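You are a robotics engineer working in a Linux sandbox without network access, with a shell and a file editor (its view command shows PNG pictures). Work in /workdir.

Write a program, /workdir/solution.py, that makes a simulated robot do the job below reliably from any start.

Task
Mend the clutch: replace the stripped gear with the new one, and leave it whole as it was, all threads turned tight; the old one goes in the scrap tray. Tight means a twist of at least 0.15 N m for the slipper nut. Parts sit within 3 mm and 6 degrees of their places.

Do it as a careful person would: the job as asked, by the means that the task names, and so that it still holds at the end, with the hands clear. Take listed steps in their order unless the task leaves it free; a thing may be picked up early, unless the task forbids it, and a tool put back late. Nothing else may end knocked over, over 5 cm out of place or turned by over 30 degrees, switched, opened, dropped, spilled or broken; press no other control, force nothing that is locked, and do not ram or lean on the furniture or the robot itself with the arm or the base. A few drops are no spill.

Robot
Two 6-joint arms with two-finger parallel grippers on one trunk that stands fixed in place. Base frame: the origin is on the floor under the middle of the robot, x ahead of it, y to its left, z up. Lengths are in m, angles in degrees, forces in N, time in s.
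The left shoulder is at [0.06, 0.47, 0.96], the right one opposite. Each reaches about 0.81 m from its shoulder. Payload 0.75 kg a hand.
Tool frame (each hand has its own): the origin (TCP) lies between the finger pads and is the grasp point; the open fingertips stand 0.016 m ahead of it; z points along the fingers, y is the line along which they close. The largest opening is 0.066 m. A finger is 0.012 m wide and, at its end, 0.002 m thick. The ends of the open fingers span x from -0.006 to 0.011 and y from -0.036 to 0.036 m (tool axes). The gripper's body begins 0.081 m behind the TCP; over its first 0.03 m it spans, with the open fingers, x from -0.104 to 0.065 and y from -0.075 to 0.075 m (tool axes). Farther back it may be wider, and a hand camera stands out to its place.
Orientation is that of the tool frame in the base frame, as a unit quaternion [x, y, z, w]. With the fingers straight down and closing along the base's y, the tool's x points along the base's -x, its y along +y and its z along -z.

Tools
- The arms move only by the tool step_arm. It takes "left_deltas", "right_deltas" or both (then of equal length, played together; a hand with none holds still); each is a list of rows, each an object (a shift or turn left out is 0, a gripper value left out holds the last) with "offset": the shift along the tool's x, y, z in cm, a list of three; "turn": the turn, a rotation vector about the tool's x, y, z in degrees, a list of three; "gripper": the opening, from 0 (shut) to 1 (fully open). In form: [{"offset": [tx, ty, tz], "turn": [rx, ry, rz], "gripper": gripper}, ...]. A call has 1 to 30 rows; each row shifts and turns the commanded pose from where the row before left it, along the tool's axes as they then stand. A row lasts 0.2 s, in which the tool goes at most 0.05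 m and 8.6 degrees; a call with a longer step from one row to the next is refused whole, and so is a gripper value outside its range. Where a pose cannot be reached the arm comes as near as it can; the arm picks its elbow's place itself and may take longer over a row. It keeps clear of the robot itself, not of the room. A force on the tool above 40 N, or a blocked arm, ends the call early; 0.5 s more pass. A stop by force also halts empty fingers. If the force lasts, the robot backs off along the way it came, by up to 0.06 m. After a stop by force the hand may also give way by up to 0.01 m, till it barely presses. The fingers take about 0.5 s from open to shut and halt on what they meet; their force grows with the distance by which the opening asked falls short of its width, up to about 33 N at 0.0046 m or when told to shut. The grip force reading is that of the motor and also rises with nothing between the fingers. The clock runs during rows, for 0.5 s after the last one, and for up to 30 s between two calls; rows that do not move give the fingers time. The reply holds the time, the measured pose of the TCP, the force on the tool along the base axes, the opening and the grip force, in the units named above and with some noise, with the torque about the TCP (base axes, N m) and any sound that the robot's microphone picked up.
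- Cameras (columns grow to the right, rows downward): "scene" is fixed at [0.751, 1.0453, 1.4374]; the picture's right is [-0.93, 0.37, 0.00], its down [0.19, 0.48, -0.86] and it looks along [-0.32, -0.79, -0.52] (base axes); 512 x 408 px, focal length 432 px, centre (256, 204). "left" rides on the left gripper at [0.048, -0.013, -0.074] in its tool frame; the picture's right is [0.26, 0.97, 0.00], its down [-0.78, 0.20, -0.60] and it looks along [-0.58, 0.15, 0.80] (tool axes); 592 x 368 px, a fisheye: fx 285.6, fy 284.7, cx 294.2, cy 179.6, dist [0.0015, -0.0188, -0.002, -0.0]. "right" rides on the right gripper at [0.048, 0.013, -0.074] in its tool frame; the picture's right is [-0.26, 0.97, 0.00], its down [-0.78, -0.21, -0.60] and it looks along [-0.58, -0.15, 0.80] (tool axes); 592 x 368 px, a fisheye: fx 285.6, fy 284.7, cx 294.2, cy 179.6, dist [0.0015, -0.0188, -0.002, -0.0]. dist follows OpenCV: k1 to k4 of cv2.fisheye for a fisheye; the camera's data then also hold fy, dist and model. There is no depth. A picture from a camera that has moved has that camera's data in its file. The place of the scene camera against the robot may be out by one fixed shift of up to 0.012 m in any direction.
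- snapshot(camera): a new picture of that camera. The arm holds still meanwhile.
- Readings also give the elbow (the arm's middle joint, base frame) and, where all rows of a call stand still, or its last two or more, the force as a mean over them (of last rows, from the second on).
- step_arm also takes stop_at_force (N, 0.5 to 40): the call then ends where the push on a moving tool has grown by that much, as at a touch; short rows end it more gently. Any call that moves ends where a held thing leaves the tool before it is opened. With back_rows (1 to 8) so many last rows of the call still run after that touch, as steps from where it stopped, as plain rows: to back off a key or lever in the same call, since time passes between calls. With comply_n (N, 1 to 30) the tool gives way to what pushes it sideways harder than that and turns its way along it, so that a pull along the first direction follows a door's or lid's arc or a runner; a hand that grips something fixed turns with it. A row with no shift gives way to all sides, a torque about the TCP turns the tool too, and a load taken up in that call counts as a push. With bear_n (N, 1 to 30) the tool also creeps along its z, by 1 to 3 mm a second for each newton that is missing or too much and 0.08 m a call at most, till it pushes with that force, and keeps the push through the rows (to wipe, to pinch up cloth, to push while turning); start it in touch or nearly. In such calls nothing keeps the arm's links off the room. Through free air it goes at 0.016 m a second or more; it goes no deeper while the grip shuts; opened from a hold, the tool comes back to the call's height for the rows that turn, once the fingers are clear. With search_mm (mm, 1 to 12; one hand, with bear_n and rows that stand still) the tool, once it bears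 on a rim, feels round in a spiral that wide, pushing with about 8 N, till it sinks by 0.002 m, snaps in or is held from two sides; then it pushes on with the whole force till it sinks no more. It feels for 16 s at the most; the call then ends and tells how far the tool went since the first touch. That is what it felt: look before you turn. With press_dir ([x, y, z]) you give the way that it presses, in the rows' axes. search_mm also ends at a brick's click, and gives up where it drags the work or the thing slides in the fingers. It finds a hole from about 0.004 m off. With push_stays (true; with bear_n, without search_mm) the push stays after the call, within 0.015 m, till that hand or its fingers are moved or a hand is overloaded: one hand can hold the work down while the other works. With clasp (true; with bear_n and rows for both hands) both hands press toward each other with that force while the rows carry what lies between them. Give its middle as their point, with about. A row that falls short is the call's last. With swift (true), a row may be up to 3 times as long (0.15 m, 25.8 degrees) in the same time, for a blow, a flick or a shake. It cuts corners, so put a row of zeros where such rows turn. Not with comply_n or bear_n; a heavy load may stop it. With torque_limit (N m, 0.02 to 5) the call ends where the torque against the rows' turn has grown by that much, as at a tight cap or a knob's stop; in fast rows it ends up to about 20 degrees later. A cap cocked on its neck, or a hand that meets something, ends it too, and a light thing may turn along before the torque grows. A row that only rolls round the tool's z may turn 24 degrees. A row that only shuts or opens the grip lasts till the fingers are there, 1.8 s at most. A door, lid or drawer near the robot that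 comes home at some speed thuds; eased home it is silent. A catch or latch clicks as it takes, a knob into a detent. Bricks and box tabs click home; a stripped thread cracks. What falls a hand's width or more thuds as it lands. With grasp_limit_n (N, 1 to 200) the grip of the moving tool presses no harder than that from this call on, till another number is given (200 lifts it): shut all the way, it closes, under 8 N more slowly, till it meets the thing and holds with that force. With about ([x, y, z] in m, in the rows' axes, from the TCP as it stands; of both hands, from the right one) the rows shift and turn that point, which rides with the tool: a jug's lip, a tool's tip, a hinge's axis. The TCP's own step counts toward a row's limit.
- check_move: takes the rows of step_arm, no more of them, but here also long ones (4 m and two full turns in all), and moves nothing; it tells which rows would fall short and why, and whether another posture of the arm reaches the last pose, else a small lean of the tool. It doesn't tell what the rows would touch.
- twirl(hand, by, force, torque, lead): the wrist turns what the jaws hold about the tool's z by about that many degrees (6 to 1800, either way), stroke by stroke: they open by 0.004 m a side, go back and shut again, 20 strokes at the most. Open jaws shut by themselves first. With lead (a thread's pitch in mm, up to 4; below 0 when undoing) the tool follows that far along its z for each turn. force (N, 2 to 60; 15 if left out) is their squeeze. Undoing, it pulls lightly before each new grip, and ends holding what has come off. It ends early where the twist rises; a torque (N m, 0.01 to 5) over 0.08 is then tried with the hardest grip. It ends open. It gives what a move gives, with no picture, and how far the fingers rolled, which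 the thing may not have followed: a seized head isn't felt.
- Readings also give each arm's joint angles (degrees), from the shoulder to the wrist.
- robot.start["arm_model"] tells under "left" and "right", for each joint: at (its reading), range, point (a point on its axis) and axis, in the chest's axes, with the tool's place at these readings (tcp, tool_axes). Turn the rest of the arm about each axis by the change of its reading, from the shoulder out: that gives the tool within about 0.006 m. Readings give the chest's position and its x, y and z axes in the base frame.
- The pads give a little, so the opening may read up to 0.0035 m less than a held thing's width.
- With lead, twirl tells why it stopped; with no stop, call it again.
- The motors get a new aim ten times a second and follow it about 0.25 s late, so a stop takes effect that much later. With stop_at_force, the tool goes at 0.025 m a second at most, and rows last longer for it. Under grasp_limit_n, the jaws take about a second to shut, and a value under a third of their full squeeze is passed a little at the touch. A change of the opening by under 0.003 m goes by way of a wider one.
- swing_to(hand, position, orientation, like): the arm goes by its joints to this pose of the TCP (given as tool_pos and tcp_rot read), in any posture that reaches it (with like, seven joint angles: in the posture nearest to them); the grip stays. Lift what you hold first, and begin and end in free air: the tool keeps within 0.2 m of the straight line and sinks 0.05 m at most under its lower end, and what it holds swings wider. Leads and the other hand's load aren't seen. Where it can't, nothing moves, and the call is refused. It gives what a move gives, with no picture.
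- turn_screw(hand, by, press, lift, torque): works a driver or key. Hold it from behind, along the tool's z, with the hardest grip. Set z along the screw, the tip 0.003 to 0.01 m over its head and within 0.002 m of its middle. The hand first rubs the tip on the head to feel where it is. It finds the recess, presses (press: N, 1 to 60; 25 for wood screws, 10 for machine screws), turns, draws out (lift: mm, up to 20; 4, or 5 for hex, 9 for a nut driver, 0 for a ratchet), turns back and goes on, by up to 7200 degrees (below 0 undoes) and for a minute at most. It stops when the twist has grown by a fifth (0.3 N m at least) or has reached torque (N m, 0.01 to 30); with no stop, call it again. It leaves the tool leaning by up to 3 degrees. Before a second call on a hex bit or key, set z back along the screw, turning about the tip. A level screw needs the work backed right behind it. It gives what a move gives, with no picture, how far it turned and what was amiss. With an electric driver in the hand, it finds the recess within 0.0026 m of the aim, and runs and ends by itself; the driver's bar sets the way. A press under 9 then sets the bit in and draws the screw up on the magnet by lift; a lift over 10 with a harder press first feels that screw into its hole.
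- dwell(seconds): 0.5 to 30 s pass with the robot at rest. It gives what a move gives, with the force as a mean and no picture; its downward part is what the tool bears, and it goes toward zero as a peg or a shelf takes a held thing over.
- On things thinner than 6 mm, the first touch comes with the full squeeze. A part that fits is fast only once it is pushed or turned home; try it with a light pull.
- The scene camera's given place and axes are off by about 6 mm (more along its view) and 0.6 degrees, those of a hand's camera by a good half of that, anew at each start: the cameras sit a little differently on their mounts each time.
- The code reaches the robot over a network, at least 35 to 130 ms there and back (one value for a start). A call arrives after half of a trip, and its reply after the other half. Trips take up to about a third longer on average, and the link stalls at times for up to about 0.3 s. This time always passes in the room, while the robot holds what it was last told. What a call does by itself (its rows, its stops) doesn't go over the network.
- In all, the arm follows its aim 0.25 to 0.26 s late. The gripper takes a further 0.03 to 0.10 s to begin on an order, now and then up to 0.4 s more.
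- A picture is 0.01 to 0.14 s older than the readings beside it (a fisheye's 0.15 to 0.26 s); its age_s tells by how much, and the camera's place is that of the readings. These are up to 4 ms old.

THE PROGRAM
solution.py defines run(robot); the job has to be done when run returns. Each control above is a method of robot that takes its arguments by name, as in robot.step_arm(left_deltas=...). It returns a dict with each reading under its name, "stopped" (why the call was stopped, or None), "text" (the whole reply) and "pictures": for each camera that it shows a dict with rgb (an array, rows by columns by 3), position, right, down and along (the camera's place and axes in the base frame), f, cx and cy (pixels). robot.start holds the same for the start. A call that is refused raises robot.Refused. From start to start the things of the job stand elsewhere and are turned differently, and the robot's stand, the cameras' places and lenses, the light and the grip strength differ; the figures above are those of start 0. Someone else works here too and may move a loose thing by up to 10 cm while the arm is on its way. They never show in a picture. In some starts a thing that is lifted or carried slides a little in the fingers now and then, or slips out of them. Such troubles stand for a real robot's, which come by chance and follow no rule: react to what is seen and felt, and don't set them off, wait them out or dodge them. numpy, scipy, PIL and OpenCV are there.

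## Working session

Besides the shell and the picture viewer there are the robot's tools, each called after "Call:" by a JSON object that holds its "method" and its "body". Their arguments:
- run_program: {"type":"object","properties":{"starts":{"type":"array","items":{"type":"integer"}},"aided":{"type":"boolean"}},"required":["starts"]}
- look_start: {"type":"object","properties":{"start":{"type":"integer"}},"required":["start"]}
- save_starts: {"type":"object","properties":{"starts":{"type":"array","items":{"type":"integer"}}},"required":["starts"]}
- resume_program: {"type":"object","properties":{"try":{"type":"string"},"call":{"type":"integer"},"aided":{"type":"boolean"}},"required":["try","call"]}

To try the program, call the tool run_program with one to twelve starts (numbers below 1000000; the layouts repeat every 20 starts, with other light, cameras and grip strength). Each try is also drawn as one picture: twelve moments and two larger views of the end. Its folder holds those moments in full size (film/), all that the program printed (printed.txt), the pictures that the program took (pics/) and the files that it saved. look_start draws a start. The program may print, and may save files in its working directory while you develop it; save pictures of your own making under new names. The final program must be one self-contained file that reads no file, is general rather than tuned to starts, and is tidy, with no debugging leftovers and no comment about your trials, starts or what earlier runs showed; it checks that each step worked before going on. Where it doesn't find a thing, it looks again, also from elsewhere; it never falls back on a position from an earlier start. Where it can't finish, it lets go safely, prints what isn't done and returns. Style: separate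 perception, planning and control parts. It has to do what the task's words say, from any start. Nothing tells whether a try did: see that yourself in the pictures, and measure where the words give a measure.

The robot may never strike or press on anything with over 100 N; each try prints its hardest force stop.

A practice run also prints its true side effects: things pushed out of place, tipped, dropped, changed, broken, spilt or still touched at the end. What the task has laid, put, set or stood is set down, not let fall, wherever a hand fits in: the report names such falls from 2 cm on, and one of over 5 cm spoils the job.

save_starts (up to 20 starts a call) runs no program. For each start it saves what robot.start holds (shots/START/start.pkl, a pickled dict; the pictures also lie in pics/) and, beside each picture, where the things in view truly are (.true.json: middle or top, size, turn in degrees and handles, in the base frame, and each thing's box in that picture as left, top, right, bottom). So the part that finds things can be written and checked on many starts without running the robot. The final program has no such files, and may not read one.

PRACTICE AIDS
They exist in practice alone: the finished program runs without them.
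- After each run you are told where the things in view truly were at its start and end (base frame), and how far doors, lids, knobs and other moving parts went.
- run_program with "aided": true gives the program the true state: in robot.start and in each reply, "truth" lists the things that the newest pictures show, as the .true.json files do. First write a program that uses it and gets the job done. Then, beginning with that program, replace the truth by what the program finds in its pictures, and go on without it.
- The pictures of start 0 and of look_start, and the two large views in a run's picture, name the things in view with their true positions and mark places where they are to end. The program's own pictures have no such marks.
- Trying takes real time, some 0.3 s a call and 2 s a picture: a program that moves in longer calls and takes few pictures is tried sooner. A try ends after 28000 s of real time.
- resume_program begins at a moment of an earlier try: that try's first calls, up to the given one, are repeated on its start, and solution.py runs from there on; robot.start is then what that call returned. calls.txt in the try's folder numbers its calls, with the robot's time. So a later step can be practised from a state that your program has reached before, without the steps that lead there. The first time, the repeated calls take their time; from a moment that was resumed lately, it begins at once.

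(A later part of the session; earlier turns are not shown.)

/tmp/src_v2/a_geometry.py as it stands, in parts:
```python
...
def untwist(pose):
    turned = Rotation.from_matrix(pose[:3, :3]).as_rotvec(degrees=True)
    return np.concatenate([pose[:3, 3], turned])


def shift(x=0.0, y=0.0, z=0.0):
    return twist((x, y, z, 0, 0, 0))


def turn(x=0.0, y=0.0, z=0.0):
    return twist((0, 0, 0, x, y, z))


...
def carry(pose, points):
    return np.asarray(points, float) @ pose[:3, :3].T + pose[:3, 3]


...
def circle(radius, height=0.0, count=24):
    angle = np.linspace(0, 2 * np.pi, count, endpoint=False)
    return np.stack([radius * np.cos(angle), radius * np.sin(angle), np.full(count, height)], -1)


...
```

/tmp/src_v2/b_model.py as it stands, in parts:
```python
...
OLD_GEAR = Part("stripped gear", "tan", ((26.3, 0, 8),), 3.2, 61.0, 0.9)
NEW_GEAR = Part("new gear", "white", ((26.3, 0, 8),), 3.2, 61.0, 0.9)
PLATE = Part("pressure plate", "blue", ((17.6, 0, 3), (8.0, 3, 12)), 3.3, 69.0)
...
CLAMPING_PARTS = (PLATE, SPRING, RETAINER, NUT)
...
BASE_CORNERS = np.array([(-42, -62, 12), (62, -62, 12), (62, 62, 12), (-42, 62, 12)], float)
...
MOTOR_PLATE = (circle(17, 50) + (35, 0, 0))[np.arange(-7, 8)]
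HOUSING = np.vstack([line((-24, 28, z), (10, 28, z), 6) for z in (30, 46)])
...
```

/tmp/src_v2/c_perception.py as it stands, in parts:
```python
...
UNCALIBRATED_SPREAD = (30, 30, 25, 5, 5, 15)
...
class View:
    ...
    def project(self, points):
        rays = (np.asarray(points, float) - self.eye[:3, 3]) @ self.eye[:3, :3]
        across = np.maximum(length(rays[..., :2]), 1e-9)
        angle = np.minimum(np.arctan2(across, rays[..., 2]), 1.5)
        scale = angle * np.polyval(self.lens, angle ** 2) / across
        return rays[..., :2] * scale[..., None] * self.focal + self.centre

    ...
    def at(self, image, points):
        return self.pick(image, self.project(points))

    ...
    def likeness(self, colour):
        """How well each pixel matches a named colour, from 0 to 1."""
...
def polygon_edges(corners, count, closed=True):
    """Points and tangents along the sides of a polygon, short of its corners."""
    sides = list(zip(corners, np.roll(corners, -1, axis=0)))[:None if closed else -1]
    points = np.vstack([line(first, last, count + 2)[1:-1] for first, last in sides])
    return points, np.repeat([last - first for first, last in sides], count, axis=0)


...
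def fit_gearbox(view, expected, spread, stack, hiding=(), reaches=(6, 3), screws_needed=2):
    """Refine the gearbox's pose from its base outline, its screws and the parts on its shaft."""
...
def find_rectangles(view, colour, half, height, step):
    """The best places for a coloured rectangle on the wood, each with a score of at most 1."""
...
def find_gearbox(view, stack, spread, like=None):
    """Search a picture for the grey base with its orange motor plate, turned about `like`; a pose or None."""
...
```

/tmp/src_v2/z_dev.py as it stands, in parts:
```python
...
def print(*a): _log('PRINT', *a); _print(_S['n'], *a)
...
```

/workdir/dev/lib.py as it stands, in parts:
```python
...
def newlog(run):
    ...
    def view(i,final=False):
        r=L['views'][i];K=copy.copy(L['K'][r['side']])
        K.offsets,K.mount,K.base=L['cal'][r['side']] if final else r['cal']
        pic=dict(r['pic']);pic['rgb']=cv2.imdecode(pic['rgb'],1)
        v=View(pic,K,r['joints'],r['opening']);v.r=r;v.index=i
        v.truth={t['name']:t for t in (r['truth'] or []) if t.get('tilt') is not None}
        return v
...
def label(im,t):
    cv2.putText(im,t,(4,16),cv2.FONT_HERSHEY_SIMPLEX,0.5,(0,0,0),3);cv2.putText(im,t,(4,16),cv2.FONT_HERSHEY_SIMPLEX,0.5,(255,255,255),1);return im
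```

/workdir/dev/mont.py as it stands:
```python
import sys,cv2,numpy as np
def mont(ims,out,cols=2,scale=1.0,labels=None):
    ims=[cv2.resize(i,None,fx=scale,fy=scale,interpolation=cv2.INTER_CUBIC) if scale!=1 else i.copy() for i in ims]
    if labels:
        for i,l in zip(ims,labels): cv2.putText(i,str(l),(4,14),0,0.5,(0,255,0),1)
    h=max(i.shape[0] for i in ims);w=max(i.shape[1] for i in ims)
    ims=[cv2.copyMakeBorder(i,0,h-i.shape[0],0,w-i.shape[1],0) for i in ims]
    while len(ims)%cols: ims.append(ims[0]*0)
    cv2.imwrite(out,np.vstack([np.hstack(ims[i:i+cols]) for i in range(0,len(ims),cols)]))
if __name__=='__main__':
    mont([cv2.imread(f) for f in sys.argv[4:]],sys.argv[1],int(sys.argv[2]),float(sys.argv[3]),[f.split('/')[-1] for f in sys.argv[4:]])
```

```bash
cd /workdir && cat src/f_task.py src/z_dev.py
```

```text
# ======================================================================
# The job
# ======================================================================

STROKE = 316.0          # the turn of the wrist between two grips on the nut
THREAD_PITCH = 1.0
THREAD_LENGTH = 5.8     # how far the nut rises till it is free
TIGHT = 0.23            # N m beyond the wrist's own friction; the job asks for 0.15
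TRIES = 4
CALIBRATION_VIEWS = (   # distance, spin, lean, slant
    (220, 0, 10, 0), (200, -50, 0, 12), (190, -110, 0, 0), (200, 0, -12, 0),
    (200, 60, 0, -12), (190, 130, 0, 0), (230, 90, 15, 0), (230, -80, 15, 0), (190, 30, 0, 0))


def resting_height(part):
    """Where a part's underside comes to rest when it is merely slid on the shaft."""
    return part.seat + THREAD_LENGTH * (part == NUT)


class Mechanic:
    """Takes the clutch apart and rebuilds it, checking each step by sight or touch."""

    def __init__(self, robot):
        self.arms = {side: Arm(robot, side) for side in ("left", "right")}
        self.arm = self.worker = self.arms["left"]
        self.bench = None
        self.hold = None        # how the held part was taken
        self.in_hand = None     # its pose in the tool frame

    # ---------------------------------------------------------- getting one's bearings

    def spot_gearbox(self):
        """Look over the bench with either hand till the gearbox shows."""
        for reach, swing, yaw in ((320, 55, 30), (400, 65, 30), (280, 30, 0), (440, 45, 30)):
            for arm in self.arms.values():
                shoulder = -arm.linkage.outward(np.zeros(2))
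                inward = -np.sign(shoulder[1])
                self.take_turn(arm)
                arm.travel(shift(*shoulder, LOOKOUT_HEIGHT) @ turn(z=inward * swing) @ shift(x=reach)
                           @ downward(inward * (yaw - swing)), WIDEST)
                gearbox = find_gearbox(arm.view(), [OLD_GEAR, *CLAMPING_PARTS], UNCALIBRATED_SPREAD)
                if gearbox is not None:
                    return gearbox
        raise Mishap("the gearbox is nowhere to be seen")

    def take_turn(self, arm):
        """Send the other arm to rest, so that this one has the bench to itself."""
        for other in self.arms.values():
            if other is not arm:
                other.rest()
        self.arm = arm

    def calibrate(self, arm, gearbox, stack):
        """View the gearbox from several sides, and correct the arm so that it stands at the given pose."""
        boxes, fingers, target = [], [], carry(gearbox, (10, 0, 45))
        for distance, *angles in CALIBRATION_VIEWS:
            arm.travel(viewpoint(arm.linkage, target, distance, *angles), WIDEST)
            view = arm.view()
            fingers += [fit for fit in [fit_fingers(view)] if fit.support > 0.8]
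            found = find_gearbox(view, stack, UNCALIBRATED_SPREAD, like=gearbox)
            if found is not None:
                fit = fit_gearbox(view, found, 3 * np.array(UNCALIBRATED_SPREAD), stack, reaches=(3,))
                if fit.support > SURE:
                    boxes.append(fit)
                    target = carry(fit.pose, (10, 0, 45))
            if len(boxes) >= 6 and fingers:
                break
        while len(boxes) >= 3 and fingers:
            offsets, mount, seen, disagreement = calibrate(arm.linkage, boxes, fingers)
            if disagreement.max() < 10:
                gearbox = levelled(seen) if arm is self.worker else gearbox
                arm.linkage.correct(offsets, mount, gearbox @ inverse(seen))
                for fit in boxes:
                    fit.view.place()
                return gearbox, [fit.view for fit in boxes]
            boxes.pop(disagreement.argmax())
        raise Mishap(f"the {arm.side} camera's views of the gearbox do not agree")

    def survey(self):
        for arm in self.arms.values():
            arm.rise(LOOKOUT_HEIGHT)
        gearbox = self.spot_gearbox()
        self.worker, helper = sorted(self.arms.values(), key=lambda arm: length(arm.linkage.outward(gearbox[:, 3])))
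        self.take_turn(self.worker)
        gearbox, views = self.calibrate(self.worker, gearbox, [OLD_GEAR, *CLAMPING_PARTS])
        bench = self.bench = Bench(gearbox, self.worker.linkage, helper.linkage)
        for view in views:
            self.take_stock(view)
        self.search(lambda view: bench.tray is not None and NEW_GEAR in bench.loose,
                    bench.shaft(), "the scrap tray or the new gear", least=3)

    def use(self, linkage):
        """Give the work to an arm, calibrating it first if need be."""
        arm = self.arms[linkage.side]
        self.take_turn(arm)
        if not linkage.calibrated:
            self.calibrate(arm, self.bench.gearbox, self.bench.stack)
        return arm

    # ---------------------------------------------------------- keeping track

    def look(self):
        """Take a view; a held part is measured in it, and then left out of it."""
        view, part = self.arm.view(), self.arm.held
        if part:
            fit = fit_held(view, part, self.in_hand)
            view.held = fit
            view.hide(carry(fit.pose, np.vstack([circle(part.radius + 2, z) for z in (0, part.height)])))
        return view

    def take_stock(self, view):
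        """Bring the places of the tray and of the loose parts up to date."""
        bench = self.bench
        tray = find_tray(view)
        if tray is not None:
            bench.tray = tray
        for part in (OLD_GEAR, NEW_GEAR, *CLAMPING_PARTS):
            if part not in bench.stack and part != self.arm.held:
                self.sight(view, part)
        bench.map_wood(view)

    def sight(self, view, part):
        """Look for a loose part, first where it was; True if it is seen."""
        bench, known = self.bench, self.bench.loose.get(part)
        if known is None:
            ranges = [(view.eye[:2, 3], 300)]
        elif view.sees(carry(known, circle(part.radius, part.height)), discs=bench.obstacles(part)).mean() > 0.7:
            ranges = [(known[:2, 3], 12), (known[:2, 3], 130)]
        else:
            ranges = []
        for around, radius in ranges:
            for fit in find_part(view, part, around, radius, bench.floor):
                if bench.is_vacant(part, fit.pose[:3, 3]):
                    bench.loose[part] = fit.pose
                    return True
        return False

    def search(self, found, around, name, least=1):
        """Look at a place, then all round it, till a view shows what is sought."""
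        arm = self.arm
        outward = bearing(arm.linkage.outward(around))
        ring = [(0, 0), (150, -30), (130, 110), (150, 40), (250, -30), (120, -110), (120, 180), (250, 10)]
        for count, (radius, angle) in enumerate(ring, 1):
            target = carry(shift(*around[:2]) @ turn(z=outward + angle), (radius, 0, 0))
            arm.travel(self.bench.lookout(arm.linkage, target, np.clip(angle, -50, 50)), None if arm.held else WIDEST)
            view = self.look()
            self.take_stock(view)
            if count >= least and found(view):
                return
        raise Mishap(f"{name} is nowhere to be seen")

    def confirm(self, part):
        """Look at a loose part from where the hand is, and search for it if it has gone."""
        if not self.sight(self.look(), part):
            del self.bench.loose[part]
            self.locate(part)

    def locate(self, part):
        """Find a part that has left its place or the hand: on the shaft, or round about the hand."""
        bench, around = self.bench, self.arm.tool[:3, 3]
        if length((around - bench.shaft())[:2]) < 30 and self.is_on_shaft(self.over_shaft(WIDEST), part):
            bench.stack.append(part)
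        else:
            self.search(lambda view: part in bench.loose, around, f"the {part.name}")

    def track_gearbox(self, view):
        """Measure the gearbox anew; True if it still stands about where it stood."""
        bench = self.bench
        stack = [part for part in bench.stack if part != NUT]
        hiding = part_discs(NUT, shift(z=NUT.seat + 3), 3.0) if NUT in bench.stack else ()
        fit = fit_gearbox(view, levelled(bench.gearbox), TRACKING_SPREAD, stack, hiding)
        if fit.support > SURE:
            bench.gearbox = fit.pose
        return fit.support > SURE

    def refind_gearbox(self):
        def found(view):
            gearbox = find_gearbox(view, bench.stack, STANDING_SPREAD, like=bench.gearbox)
            if gearbox is not None:
                bench.gearbox = gearbox
            return gearbox is not None

        bench = self.bench
        self.search(found, bench.shaft(), "the gearbox")

    def over_shaft(self, opening=None):
        """Bring the working hand over the shaft, measure the gearbox and return the view."""
        arm = self.use(self.worker.linkage)
        for back, height in ((10, 16), (25, 25), (0, 40)):
            arm.travel(self.bench.above_shaft(height) @ shift(x=back), opening)
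            view = self.look()
            if self.track_gearbox(view):
                return view
            self.refind_gearbox()
        raise Mishap("the gearbox cannot be measured from above")

    def is_on_shaft(self, view, part):
        return fit_on_shaft(view, part, self.bench.shaft(resting_height(part))).support > SURE

    def nut_height(self, view):
        """How far above its seat the nut is seen."""
        seat = self.bench.shaft(NUT.seat)
        fit = max((fit_on_shaft(view, NUT, seat + (0, 0, rise), 1.5) for rise in (0, 3, 6)), key=lambda fit: fit.support)
        if fit.support < SURE:
            raise Mishap("the nut is not seen on the shaft")
        return fit.pose[2, 3] - seat[2]

    # ---------------------------------------------------------- taking and putting

    def seize(self, part, place, tool, hold):
        """Close on a part that stands at a place, and note how it lies in the hand."""
        arm = self.arm
        arm.settle(tool)
        arm.grip(part)
        self.hold, self.in_hand = hold, inverse(arm.tool) @ shift(*place) @ turn(z=heading(tool) + 180)
        self.in_hand[1, 3] = 0

    def take_from_shaft(self, part, goal):
        bench = self.bench
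        if not self.is_on_shaft(self.over_shaft(jaw_opening(part)), part):
            raise Mishap(f"the {part.name} is not seen on the shaft")
        arm, hold, place = self.arm, bench.next_leg(part, goal).hold, bench.shaft(resting_height(part))
        tool = bench.grasp(part, place, hold) if hold.lean else grasp_pose(part, place, bench.shaft_yaw())
        clear = shift(z=SHAFT_TOP + 12 - place[2]) @ tool
        arm.move(clear)
        arm.move(shift(z=part.discs[0][2]) @ tool, 8.0)
        self.seize(part, place, tool, hold)
        if arm.feel(clear, beyond=0.0, step=5.0) > 10:
            arm.feel(tool, beyond=0.0)
            raise Mishap(f"the {part.name} does not slide off the shaft")
        bench.stack.remove(part)

    def take_from_bench(self, part, goal):
        """Pick up a loose part, with a last look from close by."""
        bench = self.bench
        for _ in range(TRIES):
            place = bench.loose[part][:3, 3]
            hold = bench.next_leg(part, goal).hold
            arm, tool = self.use(hold.linkage), bench.grasp(part, place, hold)
            arm.travel(shift(z=HOVER) @ tool, jaw_opening(part))
            self.confirm(part)
            moved = bench.loose[part][:3, 3] - place
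            if length(moved) < 5:
                break
        else:
            raise Mishap(f"the {part.name} is not found in one place twice")
        tool = shift(*moved) @ tool
        arm.move(shift(z=part.discs[0][2] + 2) @ tool, 8.0)
        arm.settle(shift(z=4) @ tool, 1.0)
        level = arm.feel(shift(z=-part.grip_height) @ tool)
        if abs(level) > 5:
            raise Mishap(f"the fingers touched {level:.0f} mm from the height of the bench")
        self.seize(part, place + moved + (0, 0, level), shift(z=level) @ tool, hold)
        del bench.loose[part]
        arm.glide(shift(z=HOVER) @ tool, 8.0)

    def set_down(self, part, goal):
        """Set the held part down on the bench or in the tray, after a look at the spot."""
        arm, bench = self.arm, self.bench
        for _ in range(TRIES):
            tray, spot = bench.tray, bench.next_leg(part, goal, self.hold).place
            for_tray, tool = bench.in_tray(spot), bench.grasp(part, spot, self.hold)
            arm.travel(arm.linkage.drawn_in(shift(z=TRAVEL_HEIGHT - tool[2, 3]) @ tool))
            self.take_stock(self.look())
            if for_tray and bench.tray is tray:
                self.search(lambda view, before=tray: bench.tray is not before, spot, "the scrap tray")
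            moved = for_tray * (bench.tray[:2, 3] - spot[:2])
            if length(moved) < 8 if for_tray else bench.leeway(part, spot) > 0:
                break
        else:
            raise Mishap(f"no spot stays free for the {part.name}")
        tool = shift(*moved) @ tool
        arm.travel(shift(z=HOVER) @ tool)
        arm.move(shift(z=8) @ tool, 6.0)
        level = arm.feel(tool, beyond=14.0)
        if abs(level) > 10:
            raise Mishap(f"the {part.name} touched down {level:.0f} mm from the height expected")
        arm.open(min(jaw_opening(part), part.width + 9))
        bench.loose[part] = shift(*moved) @ shift(*spot)
        arm.move(shift(z=HOVER) @ tool, 8.0, pause=2)
        self.confirm(part)

    def put_on_shaft(self, part):
        """Slide the held part down the shaft till it rests on its seat."""
        arm, bench = self.arm, self.bench
        for _ in range(2):
            view = self.over_shaft()
            if view.held.support < 0.55 or tilt(view.held.pose) > 5:
                raise Mishap(f"the {part.name} does not lie in the fingers as it was taken")
            tip = shift(*bench.shaft(SHAFT_TOP)) @ turn(z=heading(view.held.pose)) @ inverse(view.held.pose) @ view.tool
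            arm.move(shift(z=5) @ tip, 6.0)
            arm.settle(shift(z=3) @ tip, 0.3)
            level = arm.feel(shift(z=resting_height(part) - SHAFT_TOP) @ tip)
            if level < 2.5:
                break
            arm.feel(shift(z=12) @ tip, beyond=0.0, step=5.0)
        else:
            raise Mishap(f"the {part.name} stops {level:.0f} mm above its seat")
        arm.open(jaw_opening(part))
        arm.move(shift(z=10) @ tip, 8.0)
        if not self.is_on_shaft(self.over_shaft(), part):
            raise Mishap(f"the {part.name} is not seen on its seat")
        bench.stack.append(part)

    def bring(self, part, goal):
        """Take a part to its goal, by way of the bench where one hold cannot do it."""
        bench = self.bench
        if bench.whereabouts(part) is None:
            self.locate(part)
        for _ in range(TRIES + 1):
            if bench.whereabouts(part) == goal:
                return
            if part in bench.stack:
                self.take_from_shaft(part, goal)
            else:
                self.take_from_bench(part, goal)
            if goal == SHAFT and self.hold == bench.upright_hold:
                self.put_on_shaft(part)
            else:
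                self.set_down(part, goal)
        raise Mishap(f"the {part.name} does not get {goal}")

    # ---------------------------------------------------------- the nut

    def wind_up(self, sense):
        """Turn the open hand back for a stroke (sense 1 tightens); returns the nut's height over its seat."""
        arm = self.arm
        arm.open(jaw_opening(NUT))
        spin = wrapped(heading(arm.tool) + 180 - bearing(arm.linkage.outward(self.bench.shaft())))
        arm.roll(spin - sense * STROKE / 2)
        arm.wait(1)
        view = self.look()
        if not self.track_gearbox(view):
            raise Mishap("the gearbox is not seen where it stood")
        return self.nut_height(view)

    def grip_nut(self, height, force):
        """Grip the nut with the wrist's axis on the shaft's."""
        arm = self.arm
        place = self.bench.shaft(NUT.seat + np.clip(height, 0, THREAD_LENGTH) + 1.5 + FINGERTIP[2])
        tool = shift(*place) @ downward(heading(arm.tool) + 180)
        if arm.tool[2, 3] > tool[2, 3] + NUT.height:
            arm.move(shift(z=NUT.height + 2) @ tool, 8.0)
        arm.settle(tool)
        arm.grip(NUT, force)

    def unscrew(self):
        self.over_shaft(jaw_opening(NUT))
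        seen_free = 0
        for _ in range(16):
            height = self.wind_up(-1)
            seen_free += height > THREAD_LENGTH - 0.7
            if seen_free == 2:
                return
            self.grip_nut(height, FIRM if height < 1.5 else GENTLE)
            self.arm.roll(-STROKE, -THREAD_PITCH)
        raise Mishap("the nut does not rise off its thread")

    def turn_home(self, idle):
        """Make a stroke in small steps; True once the nut resists with the full twist."""
        arm, twists, left = self.arm, [0.0, 0.0], STROKE
        while left > 0:
            step = min(12 if twists[-1] < 0.06 else 3, left)
            arm.roll(step, step / 360 * THREAD_PITCH)
            left -= step
            twists.append(arm.torque - idle)
            if np.mean(twists[-3:]) > TIGHT:
                return True
        return False

    def tighten(self):
        self.over_shaft(jaw_opening(NUT))
        arm = self.arm
        idle = arm.idle_torque()
        for _ in range(16):
            height = self.wind_up(1)
            self.grip_nut(height, FIRM if height < 2 else GENTLE)
            if height >= 2:
                arm.roll(STROKE, 2 * THREAD_PITCH)
            elif self.turn_home(idle):
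                arm.open(jaw_opening(NUT))
                return
        raise Mishap("the nut does not come tight on its seat")

    # ---------------------------------------------------------- the whole

    def empty_hand(self):
        """Let go of what a failed step has left in the hand, without dropping it."""
        arm, part = self.arm, self.arm.held
        if part:
            arm.wait()
            if part in self.bench.stack or arm.has_lost():
                arm.open(jaw_opening(part))
            else:
                self.set_down(part, BENCH)

    def steps(self):
        yield "find the gearbox, the new gear and the scrap tray", self.survey
        yield "unscrew the slipper nut", self.unscrew
        moves = [(part, BENCH) for part in reversed(CLAMPING_PARTS)]
        moves += [(OLD_GEAR, TRAY)] + [(part, SHAFT) for part in (NEW_GEAR, *CLAMPING_PARTS)]
        for part, goal in moves:
            yield f"put the {part.name} {goal}", partial(self.bring, part, goal)
        yield "tighten the slipper nut", self.tighten

    def attempt(self, step):
        """Carry out a step, anew after each mishap; True if it worked."""
        for _ in range(TRIES):
            try:
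                self.empty_hand()
                step()
                return True
            except Mishap as mishap:
                print(f"Setback: {mishap}.")
        return False

    def mend(self):
        steps = list(self.steps())
        while steps and self.attempt(steps[0][1]):
            steps.pop(0)
        self.attempt(self.arm.rest)
        print(f"Not done: {'; '.join(name for name, _ in steps)}." if steps else "The clutch is mended.")


def run(robot):
    Mechanic(robot).mend()


# ---- development wrapper: traces calls and saves the views
import pickle as _pk, time as _time, traceback as _tb
np.set_printoptions(precision=2, suppress=True, linewidth=200)
_S = dict(n=0, t=0, truth=[], views=[], calls=[], depth=0, where=[])
_T = open('trace.txt', 'w')
_print = print
def _log(*a): _print('%4d %6.1f' % (_S['n'], _S['t']), ' ' * _S['depth'], *a, file=_T, flush=True)
def print(*a): _log('PRINT', *a); _print(_S['n'], *a)
def _f(x):
    if isinstance(x, Part): return x.name
    if isinstance(x, Hold): return '%s/%d' % (x.linkage.side, x.lean)
    if isinstance(x, Fit): return 'Fit(%s %.2f)' % (untwist(x.pose), x.support)
    if isinstance(x, View): return 'v%d' % x.index
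    if isinstance(x, (Arm, Linkage)): return x.side
    if isinstance(x, np.ndarray): return str(x[:3, 3] if x.shape == (4, 4) else x)
    if isinstance(x, (float, np.floating)): return '%.2f' % x
    if isinstance(x, (tuple, list)): return '(' + ','.join(map(_f, x[:4])) + ')'
    return str(x) if isinstance(x, (str, int, bool, np.bool_, type(None))) else ''
def _wrap(owner, name, enter=False, more=None):
    fn = owner[name] if isinstance(owner, dict) else owner.__dict__.get(name)
    if fn is None or isinstance(fn, staticmethod): return
    def w(*a, **k):
        n = _S['n']
        if enter: _log('>', name, *map(_f, a))
        _S['depth'] += 1; _S['where'].append(name)
        try: r = fn(*a, **k)
        finally: _S['depth'] -= 1; _S['where'].pop()
        if not enter or more: _log(name, *map(_f, a[:4]), '->', _f(r), '[%d]' % (_S['n'] - n), more(*a) if more else '')
        return r
    if isinstance(owner, dict): owner[name] = w
    else: setattr(owner, name, w)
for _n in 'survey calibrate search refind_gearbox take_from_shaft take_from_bench set_down put_on_shaft bring unscrew tighten locate turn_upright inspect'.split(): _wrap(Mechanic, _n, True)
_wrap(Mechanic, 'nut_height'); _wrap(Arm, 'idle_torque'); _wrap(Mechanic, 'is_on_shaft', more=lambda m, v, p: '%s %s' % (v.debug[2], untwist(inverse(m.bench.gearbox) @ v.debug[1])[:3]))
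_wrap(Mechanic, 'track_gearbox', more=lambda m, v: '%s %s' % (untwist(m.bench.gearbox), m.bench.shaft(113)))
_held = fit_held
def fit_held(v, p, ih):
    f = _held(v, p, ih); _log('held v%d' % v.index, untwist(inverse(v.tool @ ih) @ f.pose)[:5], '%.2f o=%.1f' % (f.support, v.opening)); return f
_wrap(Mechanic, 'seize', more=lambda m, *a: '%s o=%.1f' % (untwist(m.in_hand @ turn(y=180)), m.arm.opening))
_wrap(Mechanic, 'take_stock', more=lambda m, *a: 'tray %s ' % _f(m.bench.tray) + ' '.join('%s%s' % (p.colour, np.round(q[:3, 3])) for p, q in m.bench.loose.items()))
_wrap(Mechanic, 'confirm', more=lambda m, p, *a: _f(m.bench.loose.get(p)))
_wrap(Arm, 'settle', more=lambda a, g, *r: a.linkage.gap(a.tool, g))
_wrap(Arm, 'feel', more=lambda a, g, *r: a.linkage.gap(a.tool, g))
_wrap(Arm, 'roll', more=lambda a, *r: 'T=%.2f o=%.1f q6=%.1f %s' % (a.torque, a.opening, a.joints[5], _f(a.tool)))
_cal = calibrate
def calibrate(K, b, f):
    r = _cal(K, b, f); _log('cal', r[0], untwist(inverse(K.given_mount) @ r[1])[:3], untwist(r[2]), r[3], len(f)); return r
_view = Arm.view
def _v(a):
    v = _view(a); v.index = len(_S['views']); K = a.linkage; m = _S['m']; b = m.bench
    pic = dict(_S['pic']); pic['rgb'] = cv2.imencode('.png', pic['rgb'])[1]
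    _S['views'].append(dict(pic=pic, side=a.side, joints=v.joints, opening=v.opening, cal=(K.offsets, K.mount, K.base), truth=_S['truth'], n=_S['n'], where='/'.join(_S['where']),
        held=a.held and a.held.name, in_hand=m.in_hand, gearbox=b and b.gearbox, tray=b and b.tray, stack=b and [p.name for p in b.stack], loose=b and {p.name: q for p, q in b.loose.items()}))
    for t in [t for t in _S['truth'] or [] if t.get('tilt') is not None]:
        key = (tuple(t.get('centre', t.get('top', ()))), t.get('tilt')); old = _S.setdefault('seen', {}).get(t['name'])
        if old and (np.abs(np.subtract(old[0], key[0])).max() > 0.0015 or abs((old[1] or 0) - (key[1] or 0)) > 1):
            _log('   TRUTH v%d' % v.index, t['name'], np.array(key[0]) * 1000 - (0, 0, 850), 'tilt', key[1]); old = None
        if not old: _S['seen'][t['name']] = key
    return v
Arm.view = _v
_glide = Arm.glide
def _g(a, goal, *r, **k):
    q0 = a.joints
    try: return _glide(a, goal, *r, **k)
    finally: _S['calls'].append(dict(n=_S['n'], side=a.side, where='/'.join(_S['where']), goal=goal, tool=a.tool, q0=q0, q=a.joints, cmd=a.command, bias=a.bias, slack=a.slack, F=_S['last'][a.side + '_ft_force'], o=a.opening))
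Arm.glide = _g
class _Robot:
    def __init__(s, r): s.r = r; s.start = r.start; s.Refused = r.Refused
    def __getattr__(s, name):
        def call(**k):
            r = getattr(s.r, name)(**k); _S['n'] += 1; _S['t'] = r.get('time_s', _S['t'])
            if name == 'snapshot': _S['pic'] = r['pictures'][k['camera']]; _S['truth'] = r.get('truth')
            else: _S['last'] = r
            snd = {k: v for k, v in r.items() if 'sound' in k or 'heard' in k}
            if r.get('stopped') or snd: _log('STOP', r.get('stopped'), snd)
            return r
        return call
def run(robot):
    t0 = _time.time(); _S['last'] = robot.start
    try:
        m = _S['m'] = Mechanic(_Robot(robot))
        globals().get('_experiment', Mechanic.mend)(m)
    except Exception:
        _log(_tb.format_exc()); _print(_tb.format_exc()[-600:])
    finally:
        _log('END real %.0f cpu %.0f views %d' % (_time.time() - t0, _time.process_time(), len(_S['views'])))
        _pk.dump(dict(start=dict(robot.start), views=_S['views'], calls=_S['calls'], cal={s: (a.linkage.offsets, a.linkage.mount, a.linkage.base) for s, a in _S['m'].arms.items()}), open('log.pkl', 'wb'))
```

```bash
cd /workdir && cat dev/tr.sh dev/lib.py dev/ed.py; dev/tr.sh 016_start31 0 50 | head -50; cat runs/016_start31/printed.txt; ls runs/016_start31
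```

```text
#!/bin/sh
# tr.sh run from to
awk -v a=$2 -v b=$3 '$1>=a && $1<=b' /workdir/runs/$1/trace.txt | sed -E 's/^ *([0-9]+) +[0-9.]+ /\1 /; s/ +/ /g; s/ -> None//; s/\[ /[/g' | grep -Ev "${4:-XXXX}" | cut -c1-150
import sys,glob,pickle,types,os
os.environ['OMP_NUM_THREADS']='1'
sys.path.insert(0,'/workdir/dev')
from mont import mont
S=types.ModuleType('S');sys.modules['S']=S
for f in sorted(glob.glob('/workdir/src/[a-y]*.py')): exec(compile(open(f).read(),f,'exec'),S.__dict__)
from S import *
np.set_printoptions(precision=2,suppress=True,linewidth=200)
def oldlog(run,start=None):
    L=pickle.load(open(f'/workdir/runs/{run}/log.pkl','rb'))
    st=pickle.load(open('/workdir/shots/%s/start.pkl'%run.split('start')[1],'rb'))
    K=Linkage(st,'left');V=[]
    for tag,cam,snap,last in L:
        if cam!='left' or 'left' not in snap.get('pictures',{}): continue
        v=View(snap['pictures']['left'],K,K.read(last),1000*last['left_opening']);v.tag=tag;v.truth={t['name']:t for t in snap.get('truth',[])};V.append(v)
    return K,V
def draw(v,centre,size=200,z=3,pts=(),marks=None,gamma=1):
    c=np.round(centre)-size//2
    M=np.float32([[z,0,-c[0]*z+(z-1)/2],[0,z,-c[1]*z+(z-1)/2]])
    im=np.uint8(np.clip(cv2.warpAffine(255*(v.rgb[...,::-1]/255)**gamma*(0.8+0.2*v.open[...,None]),M,(size*z,size*z),flags=cv2.INTER_CUBIC),0,255)).copy()
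    f=lambda p:tuple(np.int32(np.round((M[:,:2]@p+M[:,2])*8)))
    if marks is not None:
        for p in marks.pixels: cv2.circle(im,f(p),10,(255,0,255),-1,cv2.LINE_AA,3)
    for p in (v.project(pts) if len(pts) else ()): cv2.circle(im,f(p),7,(0,255,0),-1,cv2.LINE_AA,3)
    return im
NAMES={'stripped gear':OLD_GEAR,'new gear':NEW_GEAR,'pressure plate':PLATE,'slipper spring':SPRING,'spring retainer':RETAINER,'slipper nut':NUT}
BYNAME={p.name:p for p in NAMES.values()}
import copy
def newlog(run):
    d=sorted(glob.glob(f'/workdir/runs/{run}'.rstrip('/')+'*'),key=len)[0]
    L=pickle.load(open(d+'/log.pkl','rb'))
    L['K']={s:Linkage(L['start'],s) for s in('left','right')}
    def view(i,final=False):
        r=L['views'][i];K=copy.copy(L['K'][r['side']])
        K.offsets,K.mount,K.base=L['cal'][r['side']] if final else r['cal']
        pic=dict(r['pic']);pic['rgb']=cv2.imdecode(pic['rgb'],1)
        v=View(pic,K,r['joints'],r['opening']);v.r=r;v.index=i
        v.truth={t['name']:t for t in (r['truth'] or []) if t.get('tilt') is not None}
        return v
    L['view']=view;L['dir']=d
    return L
def label(im,t):
    cv2.putText(im,t,(4,16),cv2.FONT_HERSHEY_SIMPLEX,0.5,(0,0,0),3);cv2.putText(im,t,(4,16),cv2.FONT_HERSHEY_SIMPLEX,0.5,(255,255,255),1);return im
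def sub(f,a,b,cnt=1):
    f='/workdir/src/'+[x for x in __import__('os').listdir('/workdir/src') if x[0]==f][0]
    s=open(f).read();assert a in s,(f,a[:60]);open(f,'w').write(s.replace(a,b,cnt))
def fn(f,name,new):
    """replace the def called name (with its body) by new text"""
    import ast
    f='/workdir/src/'+[x for x in __import__('os').listdir('/workdir/src') if x[0]==f][0]
    s=open(f).read();n=[n for n in ast.walk(ast.parse(s)) if isinstance(n,ast.FunctionDef) and n.name==name];assert len(n)==1,(name,len(n));n=n[0]
    L=s.split('\n');a=min([n.lineno]+[d.lineno for d in n.decorator_list])
    if new: L[a-1:n.end_lineno]=new.strip('\n').split('\n')
    else: L[a-1:n.end_lineno+(1 if n.col_offset else 2)]=[]
    open(f,'w').write('\n'.join(L))
0 > survey 
8 > calibrate right [587.54 -92.64 15.79] (stripped gear,pressure plate,spring,spring retainer)
29 cal [0.04 0.25 -0.13 -0.66 -0.96 2.14] [0. 2.15 -1.28] [374.03 110.47 -1.33 0.29 -0.24 -0.04] [2.35 2.5 1.39 1.72] 5
29 take_stock v6 [0] tray None white[343. -48. 0.]
29 take_stock v7 [0] tray None white[343. -47. 0.]
29 take_stock v8 [0] tray None white[343. -47. 0.]
29 take_stock v9 [0] tray None white[343. -47. 0.]
29 > search [374.03 110.47 0. ] the scrap tray or the new gear
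31 take_stock v10 [0] tray None white[343. -47. 0.]
33 take_stock v11 [0] tray None white[343. -47. 0.]
35 take_stock v12 [0] tray None white[343. -47. 0.]
37 take_stock v13 [0] tray None white[343. -47. 0.]
39 take_stock v14 [0] tray None white[343. -47. 0.]
41 take_stock v15 [0] tray [383.1 -176.43 -0.08] white[343. -47. 0.]
41 > unscrew 
42 PRINT Setback: a pose is beyond the right arm's reach.
42 > unscrew 
43 PRINT Setback: a pose is beyond the right arm's reach.
43 > unscrew 
44 PRINT Setback: a pose is beyond the right arm's reach.
44 > unscrew 
45 PRINT Setback: a pose is beyond the right arm's reach.
48 PRINT Not done: unscrew the slipper nut; put the slipper nut on the bench; put the spring retainer on the bench; put the spring on the bench; put t
48 END real 114 cpu 9 views 16
42 Setback: a pose is beyond the right arm's reach.
43 Setback: a pose is beyond the right arm's reach.
44 Setback: a pose is beyond the right arm's reach.
45 Setback: a pose is beyond the right arm's reach.
48 Not done: unscrew the slipper nut; put the slipper nut on the bench; put the spring retainer on the bench; put the spring on the bench; put the pressure plate on the bench; put the stripped gear in the scrap tray; put the new gear on the shaft; put the pressure plate on the shaft; put the spring on the shaft; put the spring retainer on the shaft; put the slipper nut on the shaft; tighten the slipper nut.
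calls.txt
film
film.png
log.pkl
pics
printed.txt
solution.py
trace.txt
```

```bash
cd /workdir && cat > /tmp/t.py <<'E'
import sys; sys.path.insert(0,'/workdir/dev')
from lib import *
L=newlog('016_start31')
ims=[]
for i in range(10):
    v=L['view'](i)
    v.dbg=None
    g=find_gearbox(v,[OLD_GEAR,*CLAMPING_PARTS],UNCALIBRATED_SPREAD)
    print(i,v.r['side'],v.r['where'],None if g is None else untwist(g),v.dbg)
    im=np.uint8(v.rgb[...,::-1]).copy()
    if g is not None:
        for p in v.project(carry(g,polygon_edges(BASE_CORNERS,20)[0])): cv2.circle(im,tuple(np.int32(p)),1,(0,255,0),-1)
    ims.append(label(im,str(i)))
mont(ims[:6],'/tmp/m.png',3,1)
print(v.truth.keys())
E
python /tmp/t.py
```

```text
0 left survey [587.54 -92.64  15.79  -9.07  11.01 -10.15] (np.float64(0.7910447761194029), np.float64(0.8742226504567844))
1 right survey/calibrate None None
2 right survey/calibrate None None
3 right survey/calibrate None None
4 right survey/calibrate None None
5 right survey/calibrate None None
6 right survey/calibrate [360.62 102.7   -4.66  -0.25   0.92   1.81] (np.float64(0.9523809523809523), np.float64(2.771498135157994))
7 right survey/calibrate [367.44 106.49  -3.07  -0.     0.24   1.85] (np.float64(0.9491525423728814), np.float64(2.377463841842393))
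8 right survey/calibrate [369.97 107.68  -3.93  -0.83  -0.19   1.87] (np.float64(0.9571428571428572), np.float64(2.5396138872419085))
9 right survey/calibrate [368.32 106.66  -3.44  -0.24   0.     2.15] (np.float64(0.9512195121951219), np.float64(2.287980672789783))
dict_keys(['new gear', 'pressure plate', 'slipper spring', 'spring retainer', 'slipper nut', 'stripped gear', 'gearbox', 'yellow-ringed spare front wheel', 'scrap tray', 'clutch leaflet'])
```

View /tmp/m.png

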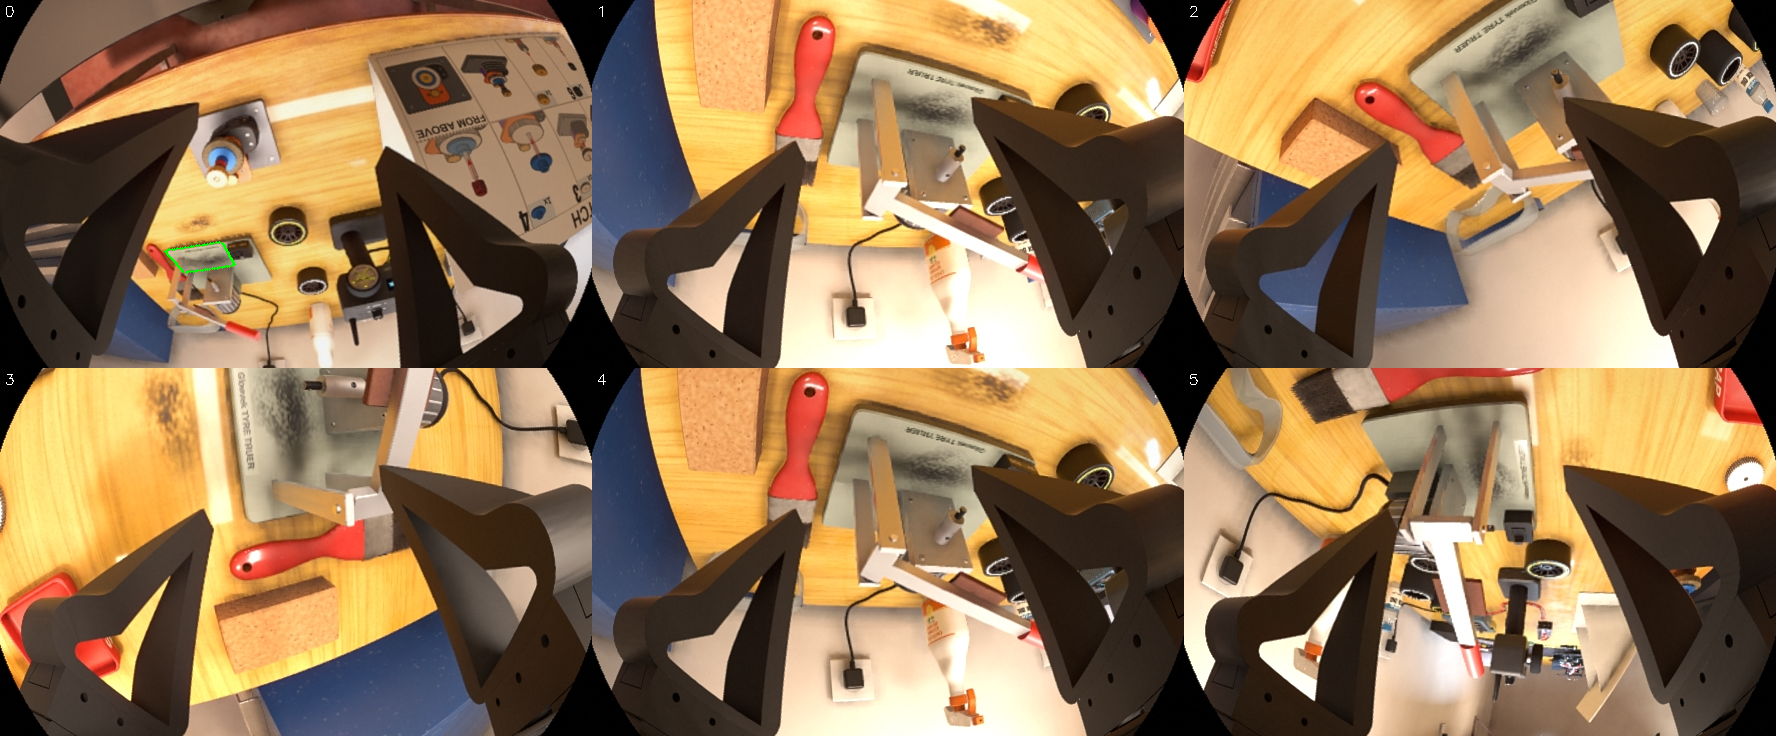

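```bash
cd /workdir && cat > /tmp/t.py <<'E'
import sys; sys.path.insert(0,'/workdir/dev')
from lib import *
def cands(view, stack, spread):
    middle, half = BASE_CORNERS.mean(axis=0), np.ptp(BASE_CORNERS, axis=0)[:2] / 2
    tests = [(view.likeness("orange"), MOTOR_PLATE), (view.likeness("black"), HOUSING)]
    tests += [(2 * view.likeness(part.colour), circle(0.8 * part.radius, part.seat + part.discs[0][2])) for part in (NEW_GEAR, PLATE) if part in stack]
    for rectangle, s in find_rectangles(view, "grey", half, middle[2], 4.0):
        o=[]
        for yaw in range(0, 360, 90):
            guess = rectangle @ turn(z=yaw) @ shift(*-middle)
            fit = fit_gearbox(view, guess, spread, stack, reaches=(12, 6, 3), screws_needed=0)
            t=np.array([view.at(image, carry(fit.pose, points)).mean() for image, points in tests])
            o.append((fit.support*t.sum(),fit.support,t,untwist(fit.pose)))
        o=max(o,key=lambda x:x[0])
        if o[0]>0.5 or s>0.4: print('    rect %.2f'%s,np.round(rectangle[:2,3]),'score %.2f sup %.2f'%o[:2],o[2],np.round(o[3]))
for r in sorted(glob.glob('runs/01[456]_*')):
    L=newlog(r[5:]);print(r)
    for i in range(3):
        v=L['view'](i)
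        if v.r['where']!='survey':break
        cands(v,[OLD_GEAR,*CLAMPING_PARTS],UNCALIBRATED_SPREAD)
E
python /tmp/t.py
```

```text
runs/014_start1
    rect 0.62 [458. 173.] score 3.01 sup 0.97 [0.51 1.   1.59] [440. 176.   7.   3.  -3.   0.]
    rect 0.31 [438. 329.] score 0.53 sup 0.48 [0.18 0.91 0.  ] [455. 337. -37.   1.   9. 176.]
runs/014_start12
    rect 0.65 [372. 137.] score 2.63 sup 0.90 [0.44 1.   1.48] [363. 139.   1.  -3.  -0.  -2.]
    rect 0.34 [632. -15.] score 0.97 sup 0.64 [0.81 0.71 0.  ] [560.   6.  61.   1. -10.   1.]
    rect 0.29 [396. 405.] score 0.77 sup 0.67 [0.88 0.27 0.  ] [353. 373.  51. -28. -17. -16.]
runs/014_start3
    rect 0.75 [387. 133.] score 2.62 sup 0.87 [0.47 0.99 1.56] [377. 132.  -2.   2.  -1.   2.]
    rect 0.67 [635. -11.] score 0.97 sup 0.75 [0.43 0.87 0.  ] [624. -21.  -7.  -7.   9.  -8.]
    rect 0.44 [635.  41.] score 0.74 sup 0.80 [0.48 0.44 0.  ] [557.  70.  71.   8.  -8.   6.]
runs/014_start6
    rect 0.72 [307. 140.] score 2.47 sup 0.88 [0.47 1.   1.35] [296. 140.   5.  -4.   3.   3.]
    rect 0.35 [571.  68.] score 0.80 sup 0.82 [0.   0.98 0.  ] [541.  68.  40.  -4.   1.  94.]
runs/014_start8
    rect 0.60 [318.  92.] score 1.84 sup 0.85 [0.1  0.99 1.06] [307.  92.   0.  -3.   1.  -1.]
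    rect 0.35 [578.   4.] score 0.61 sup 0.85 [0.44 0.27 0.  ] [508.  23.  63.   3.  -9.   4.]
runs/014_start9
    rect 0.51 [294.  87.] score 2.25 sup 0.86 [0.7  1.   0.92] [287.  83. -13.   1.   4.  -2.]
    rect 0.46 [526.   7.] score 0.96 sup 0.80 [0.33 0.86 0.  ] [490.  12.  28.   7.  -5.   2.]
    rect 0.35 [526. -49.] score 0.93 sup 0.67 [0.71 0.68 0.  ] [483. -31.  31.  10.  -2.   4.]
runs/015_start0
    rect 0.75 [321. 141.] score 2.42 sup 0.89 [0.3  1.   1.41] [311. 142.  -2.  -3.   1.   2.]
    rect 0.38 [573.  57.] score 0.77 sup 0.88 [0.   0.88 0.  ] [576.  62.  18.  -7.  -5.  94.]
runs/015_start17
    rect 0.60 [370. 101.] score 2.38 sup 0.85 [0.4  0.88 1.53] [362.  97.  -8.  -2.   0.  -1.]
    rect 0.43 [614. -59.] score 0.84 sup 0.83 [0.83 0.17 0.  ] [544. -34.  50.   8.  23.  74.]
    rect 0.38 [634. 261.] score 0.56 sup 0.56 [0. 1. 0.] [652. 253.  -9. -10. -12.  94.]
runs/015_start5
    rect 0.77 [314. 161.] score 2.15 sup 0.92 [0.14 0.87 1.34] [303. 159.  -4.  -1.   3.   1.]
    rect 0.33 [566.  81.] score 0.64 sup 0.80 [0.   0.79 0.  ] [555.  72.  16.  -7.  -0.  91.]
runs/016_start22
    rect 0.78 [324. 194.] score 2.50 sup 0.89 [0.48 1.   1.34] [317. 193.  -8.   4.   1.   3.]
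    rect 0.33 [564.  62.] score 0.81 sup 0.68 [0.23 0.96 0.  ] [562.  49. -17.  -5.   8.  -5.]
runs/016_start24
    rect 0.71 [368. 198.] score 2.38 sup 0.88 [0.38 0.92 1.42] [360. 198.  -4.  -1.   1.  -2.]
    rect 0.33 [428. 454.] score 0.57 sup 0.60 [0.95 0.   0.  ] [433. 447.  -8.  -6.  -0.  89.]
    rect 0.30 [612.  42.] score 0.71 sup 0.68 [0.83 0.2  0.  ] [536.  60.  78.  -1.   6.  84.]
runs/016_start27
    rect 0.59 [414. 226.] score 2.80 sup 0.93 [0.44 1.   1.58] [407. 227. -12.   3.   3.  -4.]
    rect 0.55 [630.  82.] score 0.80 sup 0.65 [0.55 0.68 0.  ] [599.  76.  19.   4.  -7.  -3.]
runs/016_start30
    rect 0.66 [369. 104.] score 2.23 sup 0.87 [0.2  0.83 1.54] [362. 102.  -5.  -0.  -1.  -3.]
    rect 0.44 [613. -64.] score 0.84 sup 0.78 [0.52 0.55 0.  ] [597. -70.  -5. -10.  10. -14.]
    rect 0.40 [633. 272.] score 0.80 sup 0.80 [0. 1. 0.] [667. 266. -26.   1.   1. 180.]
runs/016_start31
    rect 0.58 [ 634. -122.] score 0.87 sup 0.79 [0.54 0.57 0.  ] [588. -93.  16.  -9.  11. -10.]
    rect 0.53 [634. -70.] score 0.47 sup 0.56 [0.52 0.32 0.  ] [633. -97.  15. -13.  -3.  84.]
    rect 0.50 [634. 234.] score 0.72 sup 0.72 [0. 1. 0.] [ 693.  241.  -50.    7.    6. -176.]
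runs/016_start33
    rect 0.73 [385. 148.] score 2.59 sup 0.87 [0.46 1.   1.52] [377. 146.  -4.  -1.  -2.  -1.]
    rect 0.37 [633. -12.] score 0.98 sup 0.80 [0.89 0.35 0.  ] [542.  17.  69.   9.  21.  75.]
runs/016_start35
    rect 0.60 [318.  94.] score 2.47 sup 0.85 [0.51 0.99 1.38] [307.  95.   2.  -2.   1.   0.]
    rect 0.32 [334. 426.] score 0.57 sup 0.72 [0.79 0.   0.  ] [347. 425.   9.  -6.  13. 176.]
    rect 0.29 [634.  10.] score 0.57 sup 0.77 [0.74 0.   0.  ] [632.  11. -13. -12.   4. -93.]
runs/016_start36
    rect 0.77 [318. 166.] score 2.39 sup 0.92 [0.28 1.   1.34] [307. 165.  -4.   0.   2.  -1.]
    rect 0.51 [350. 514.] score 0.19 sup 0.68 [0.28 0.   0.  ] [350. 500.  36.  -3.  -1. 173.]
    rect 0.35 [554.  14.] score 0.91 sup 0.69 [0.34 0.99 0.  ] [525.  12.   6.  -4.  16.  -9.]
```

```bash
cd /workdir && dev/tr.sh 016_start30 262 345 'settle|track' | head -50; echo; dev/tr.sh 016_start30 600 640 'settle|track' | head -20
```

```text
267 feel left [317.71 -3.91 16.75] -> -0.58 [7] [0.64 -0.81 -0.47 0.24 -0.03 0.05]
270 TRUTH v30 pressure plate [319. -1. 6.] tilt 0
270 confirm pressure plate [1] [317.52 -2.84 0.15]
270 > bring stripped gear in the scrap tray
270 > take_from_shaft stripped gear in the scrap tray
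275 is_on_shaft v31 stripped gear -> True [0] [0.98 0.85 0.69] [-0.04 -0.04 60.97]
287 seize stripped gear [366.26 108.8 60.67] [362.64 112.81 80.03] [10] [4.66 0. 19.59 0.03 29.95 0.01] o=52.4
290 STOP stopped in row 1 (left hand): the held thing left the tool; the commanded pose is now the measured one {}
290 PRINT Setback: the stripped gear has left the fingers.
292 > bring stripped gear in the scrap tray
292 > take_from_shaft stripped gear in the scrap tray
297 is_on_shaft v32 stripped gear -> True [0] [0.98 0.83 0.71] [-0.16 -0.16 60.92]
307 seize stripped gear [366.32 108.45 60.93] [362.71 112.47 80.28] [8] [4.5 0. 19.15 -0.09 29.88 -0.18] o=52.2
320 feel left [362.71 112.47 144.36] -> 2.08 [13] [-0.35 0.44 -2.08 0.1 0.17 -0.08]
320 > set_down stripped gear in the scrap tray
323 TRUTH v33 stripped gear [366. -110. 138.] tilt 1
323 held v33 [-0.17 0.13 0.3 -0.05 0.51] 0.86 o=52.2
323 take_stock v33 [0] tray [372.31 -129.62 -0.02] white[491. -91. -0.] brass[479. 135. -0.] black[366. 99. 12.] red[287. 179. -0.] blue[318. -3. 0.]
332 feel left [370.64 -124.48 23.36] -> -0.66 [6] [-0.01 0.5 -0.64 0.33 0.09 -0. ]
335 TRUTH v34 stripped gear [373. -127. 8.] tilt 0
335 TRUTH v34 scrap tray [373. -129. 10.] tilt 0
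335 confirm stripped gear [1] [371.22 -128.79 4.01]
335 > bring new gear on the shaft
335 > take_from_bench new gear on the shaft
338 > calibrate right [366.33 108.46 -0.07] ()

600 seize spring [286.61 179.34 0.27] [287.54 176.48 19.77] [12] [1.87 0. 20.02 -0.06 -0.27 -0.24] o=13.9
601 > put_on_shaft spring
606 TRUTH v56 slipper spring [359. 112. 131.] tilt 0
606 held v56 [-0.16 0.33 -0.28 0.11 -2.35] 0.92 o=13.9
631 feel left [369.25 107.96 101.15] -> -0.12 [17] [-0.1 0.02 0.58 -0.04 0.03 0.02]
635 TRUTH v57 slipper spring [367. 110. 88.] tilt 0
635 is_on_shaft v57 spring -> True [0] [0.8 0.93 0.83] [-0.13 -0.48 81.12]
635 > bring spring retainer on the shaft
635 > take_from_bench spring retainer on the shaft
635 PRINT Setback: no hand has a way to put the spring retainer on the shaft.
635 > bring spring retainer on the shaft
635 > take_from_bench spring retainer on the shaft
635 PRINT Setback: no hand has a way to put the spring retainer on the shaft.
635 > bring spring retainer on the shaft
635 > take_from_bench spring retainer on the shaft
635 PRINT Setback: no hand has a way to put the spring retainer on the shaft.
635 > bring spring retainer on the shaft
635 > take_from_bench spring retainer on the shaft
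635 PRINT Setback: no hand has a way to put the spring retainer on the shaft.
638 PRINT Not done: put the spring retainer on the shaft; put the slipper nut on the shaft; tighten the slipper nut.
```

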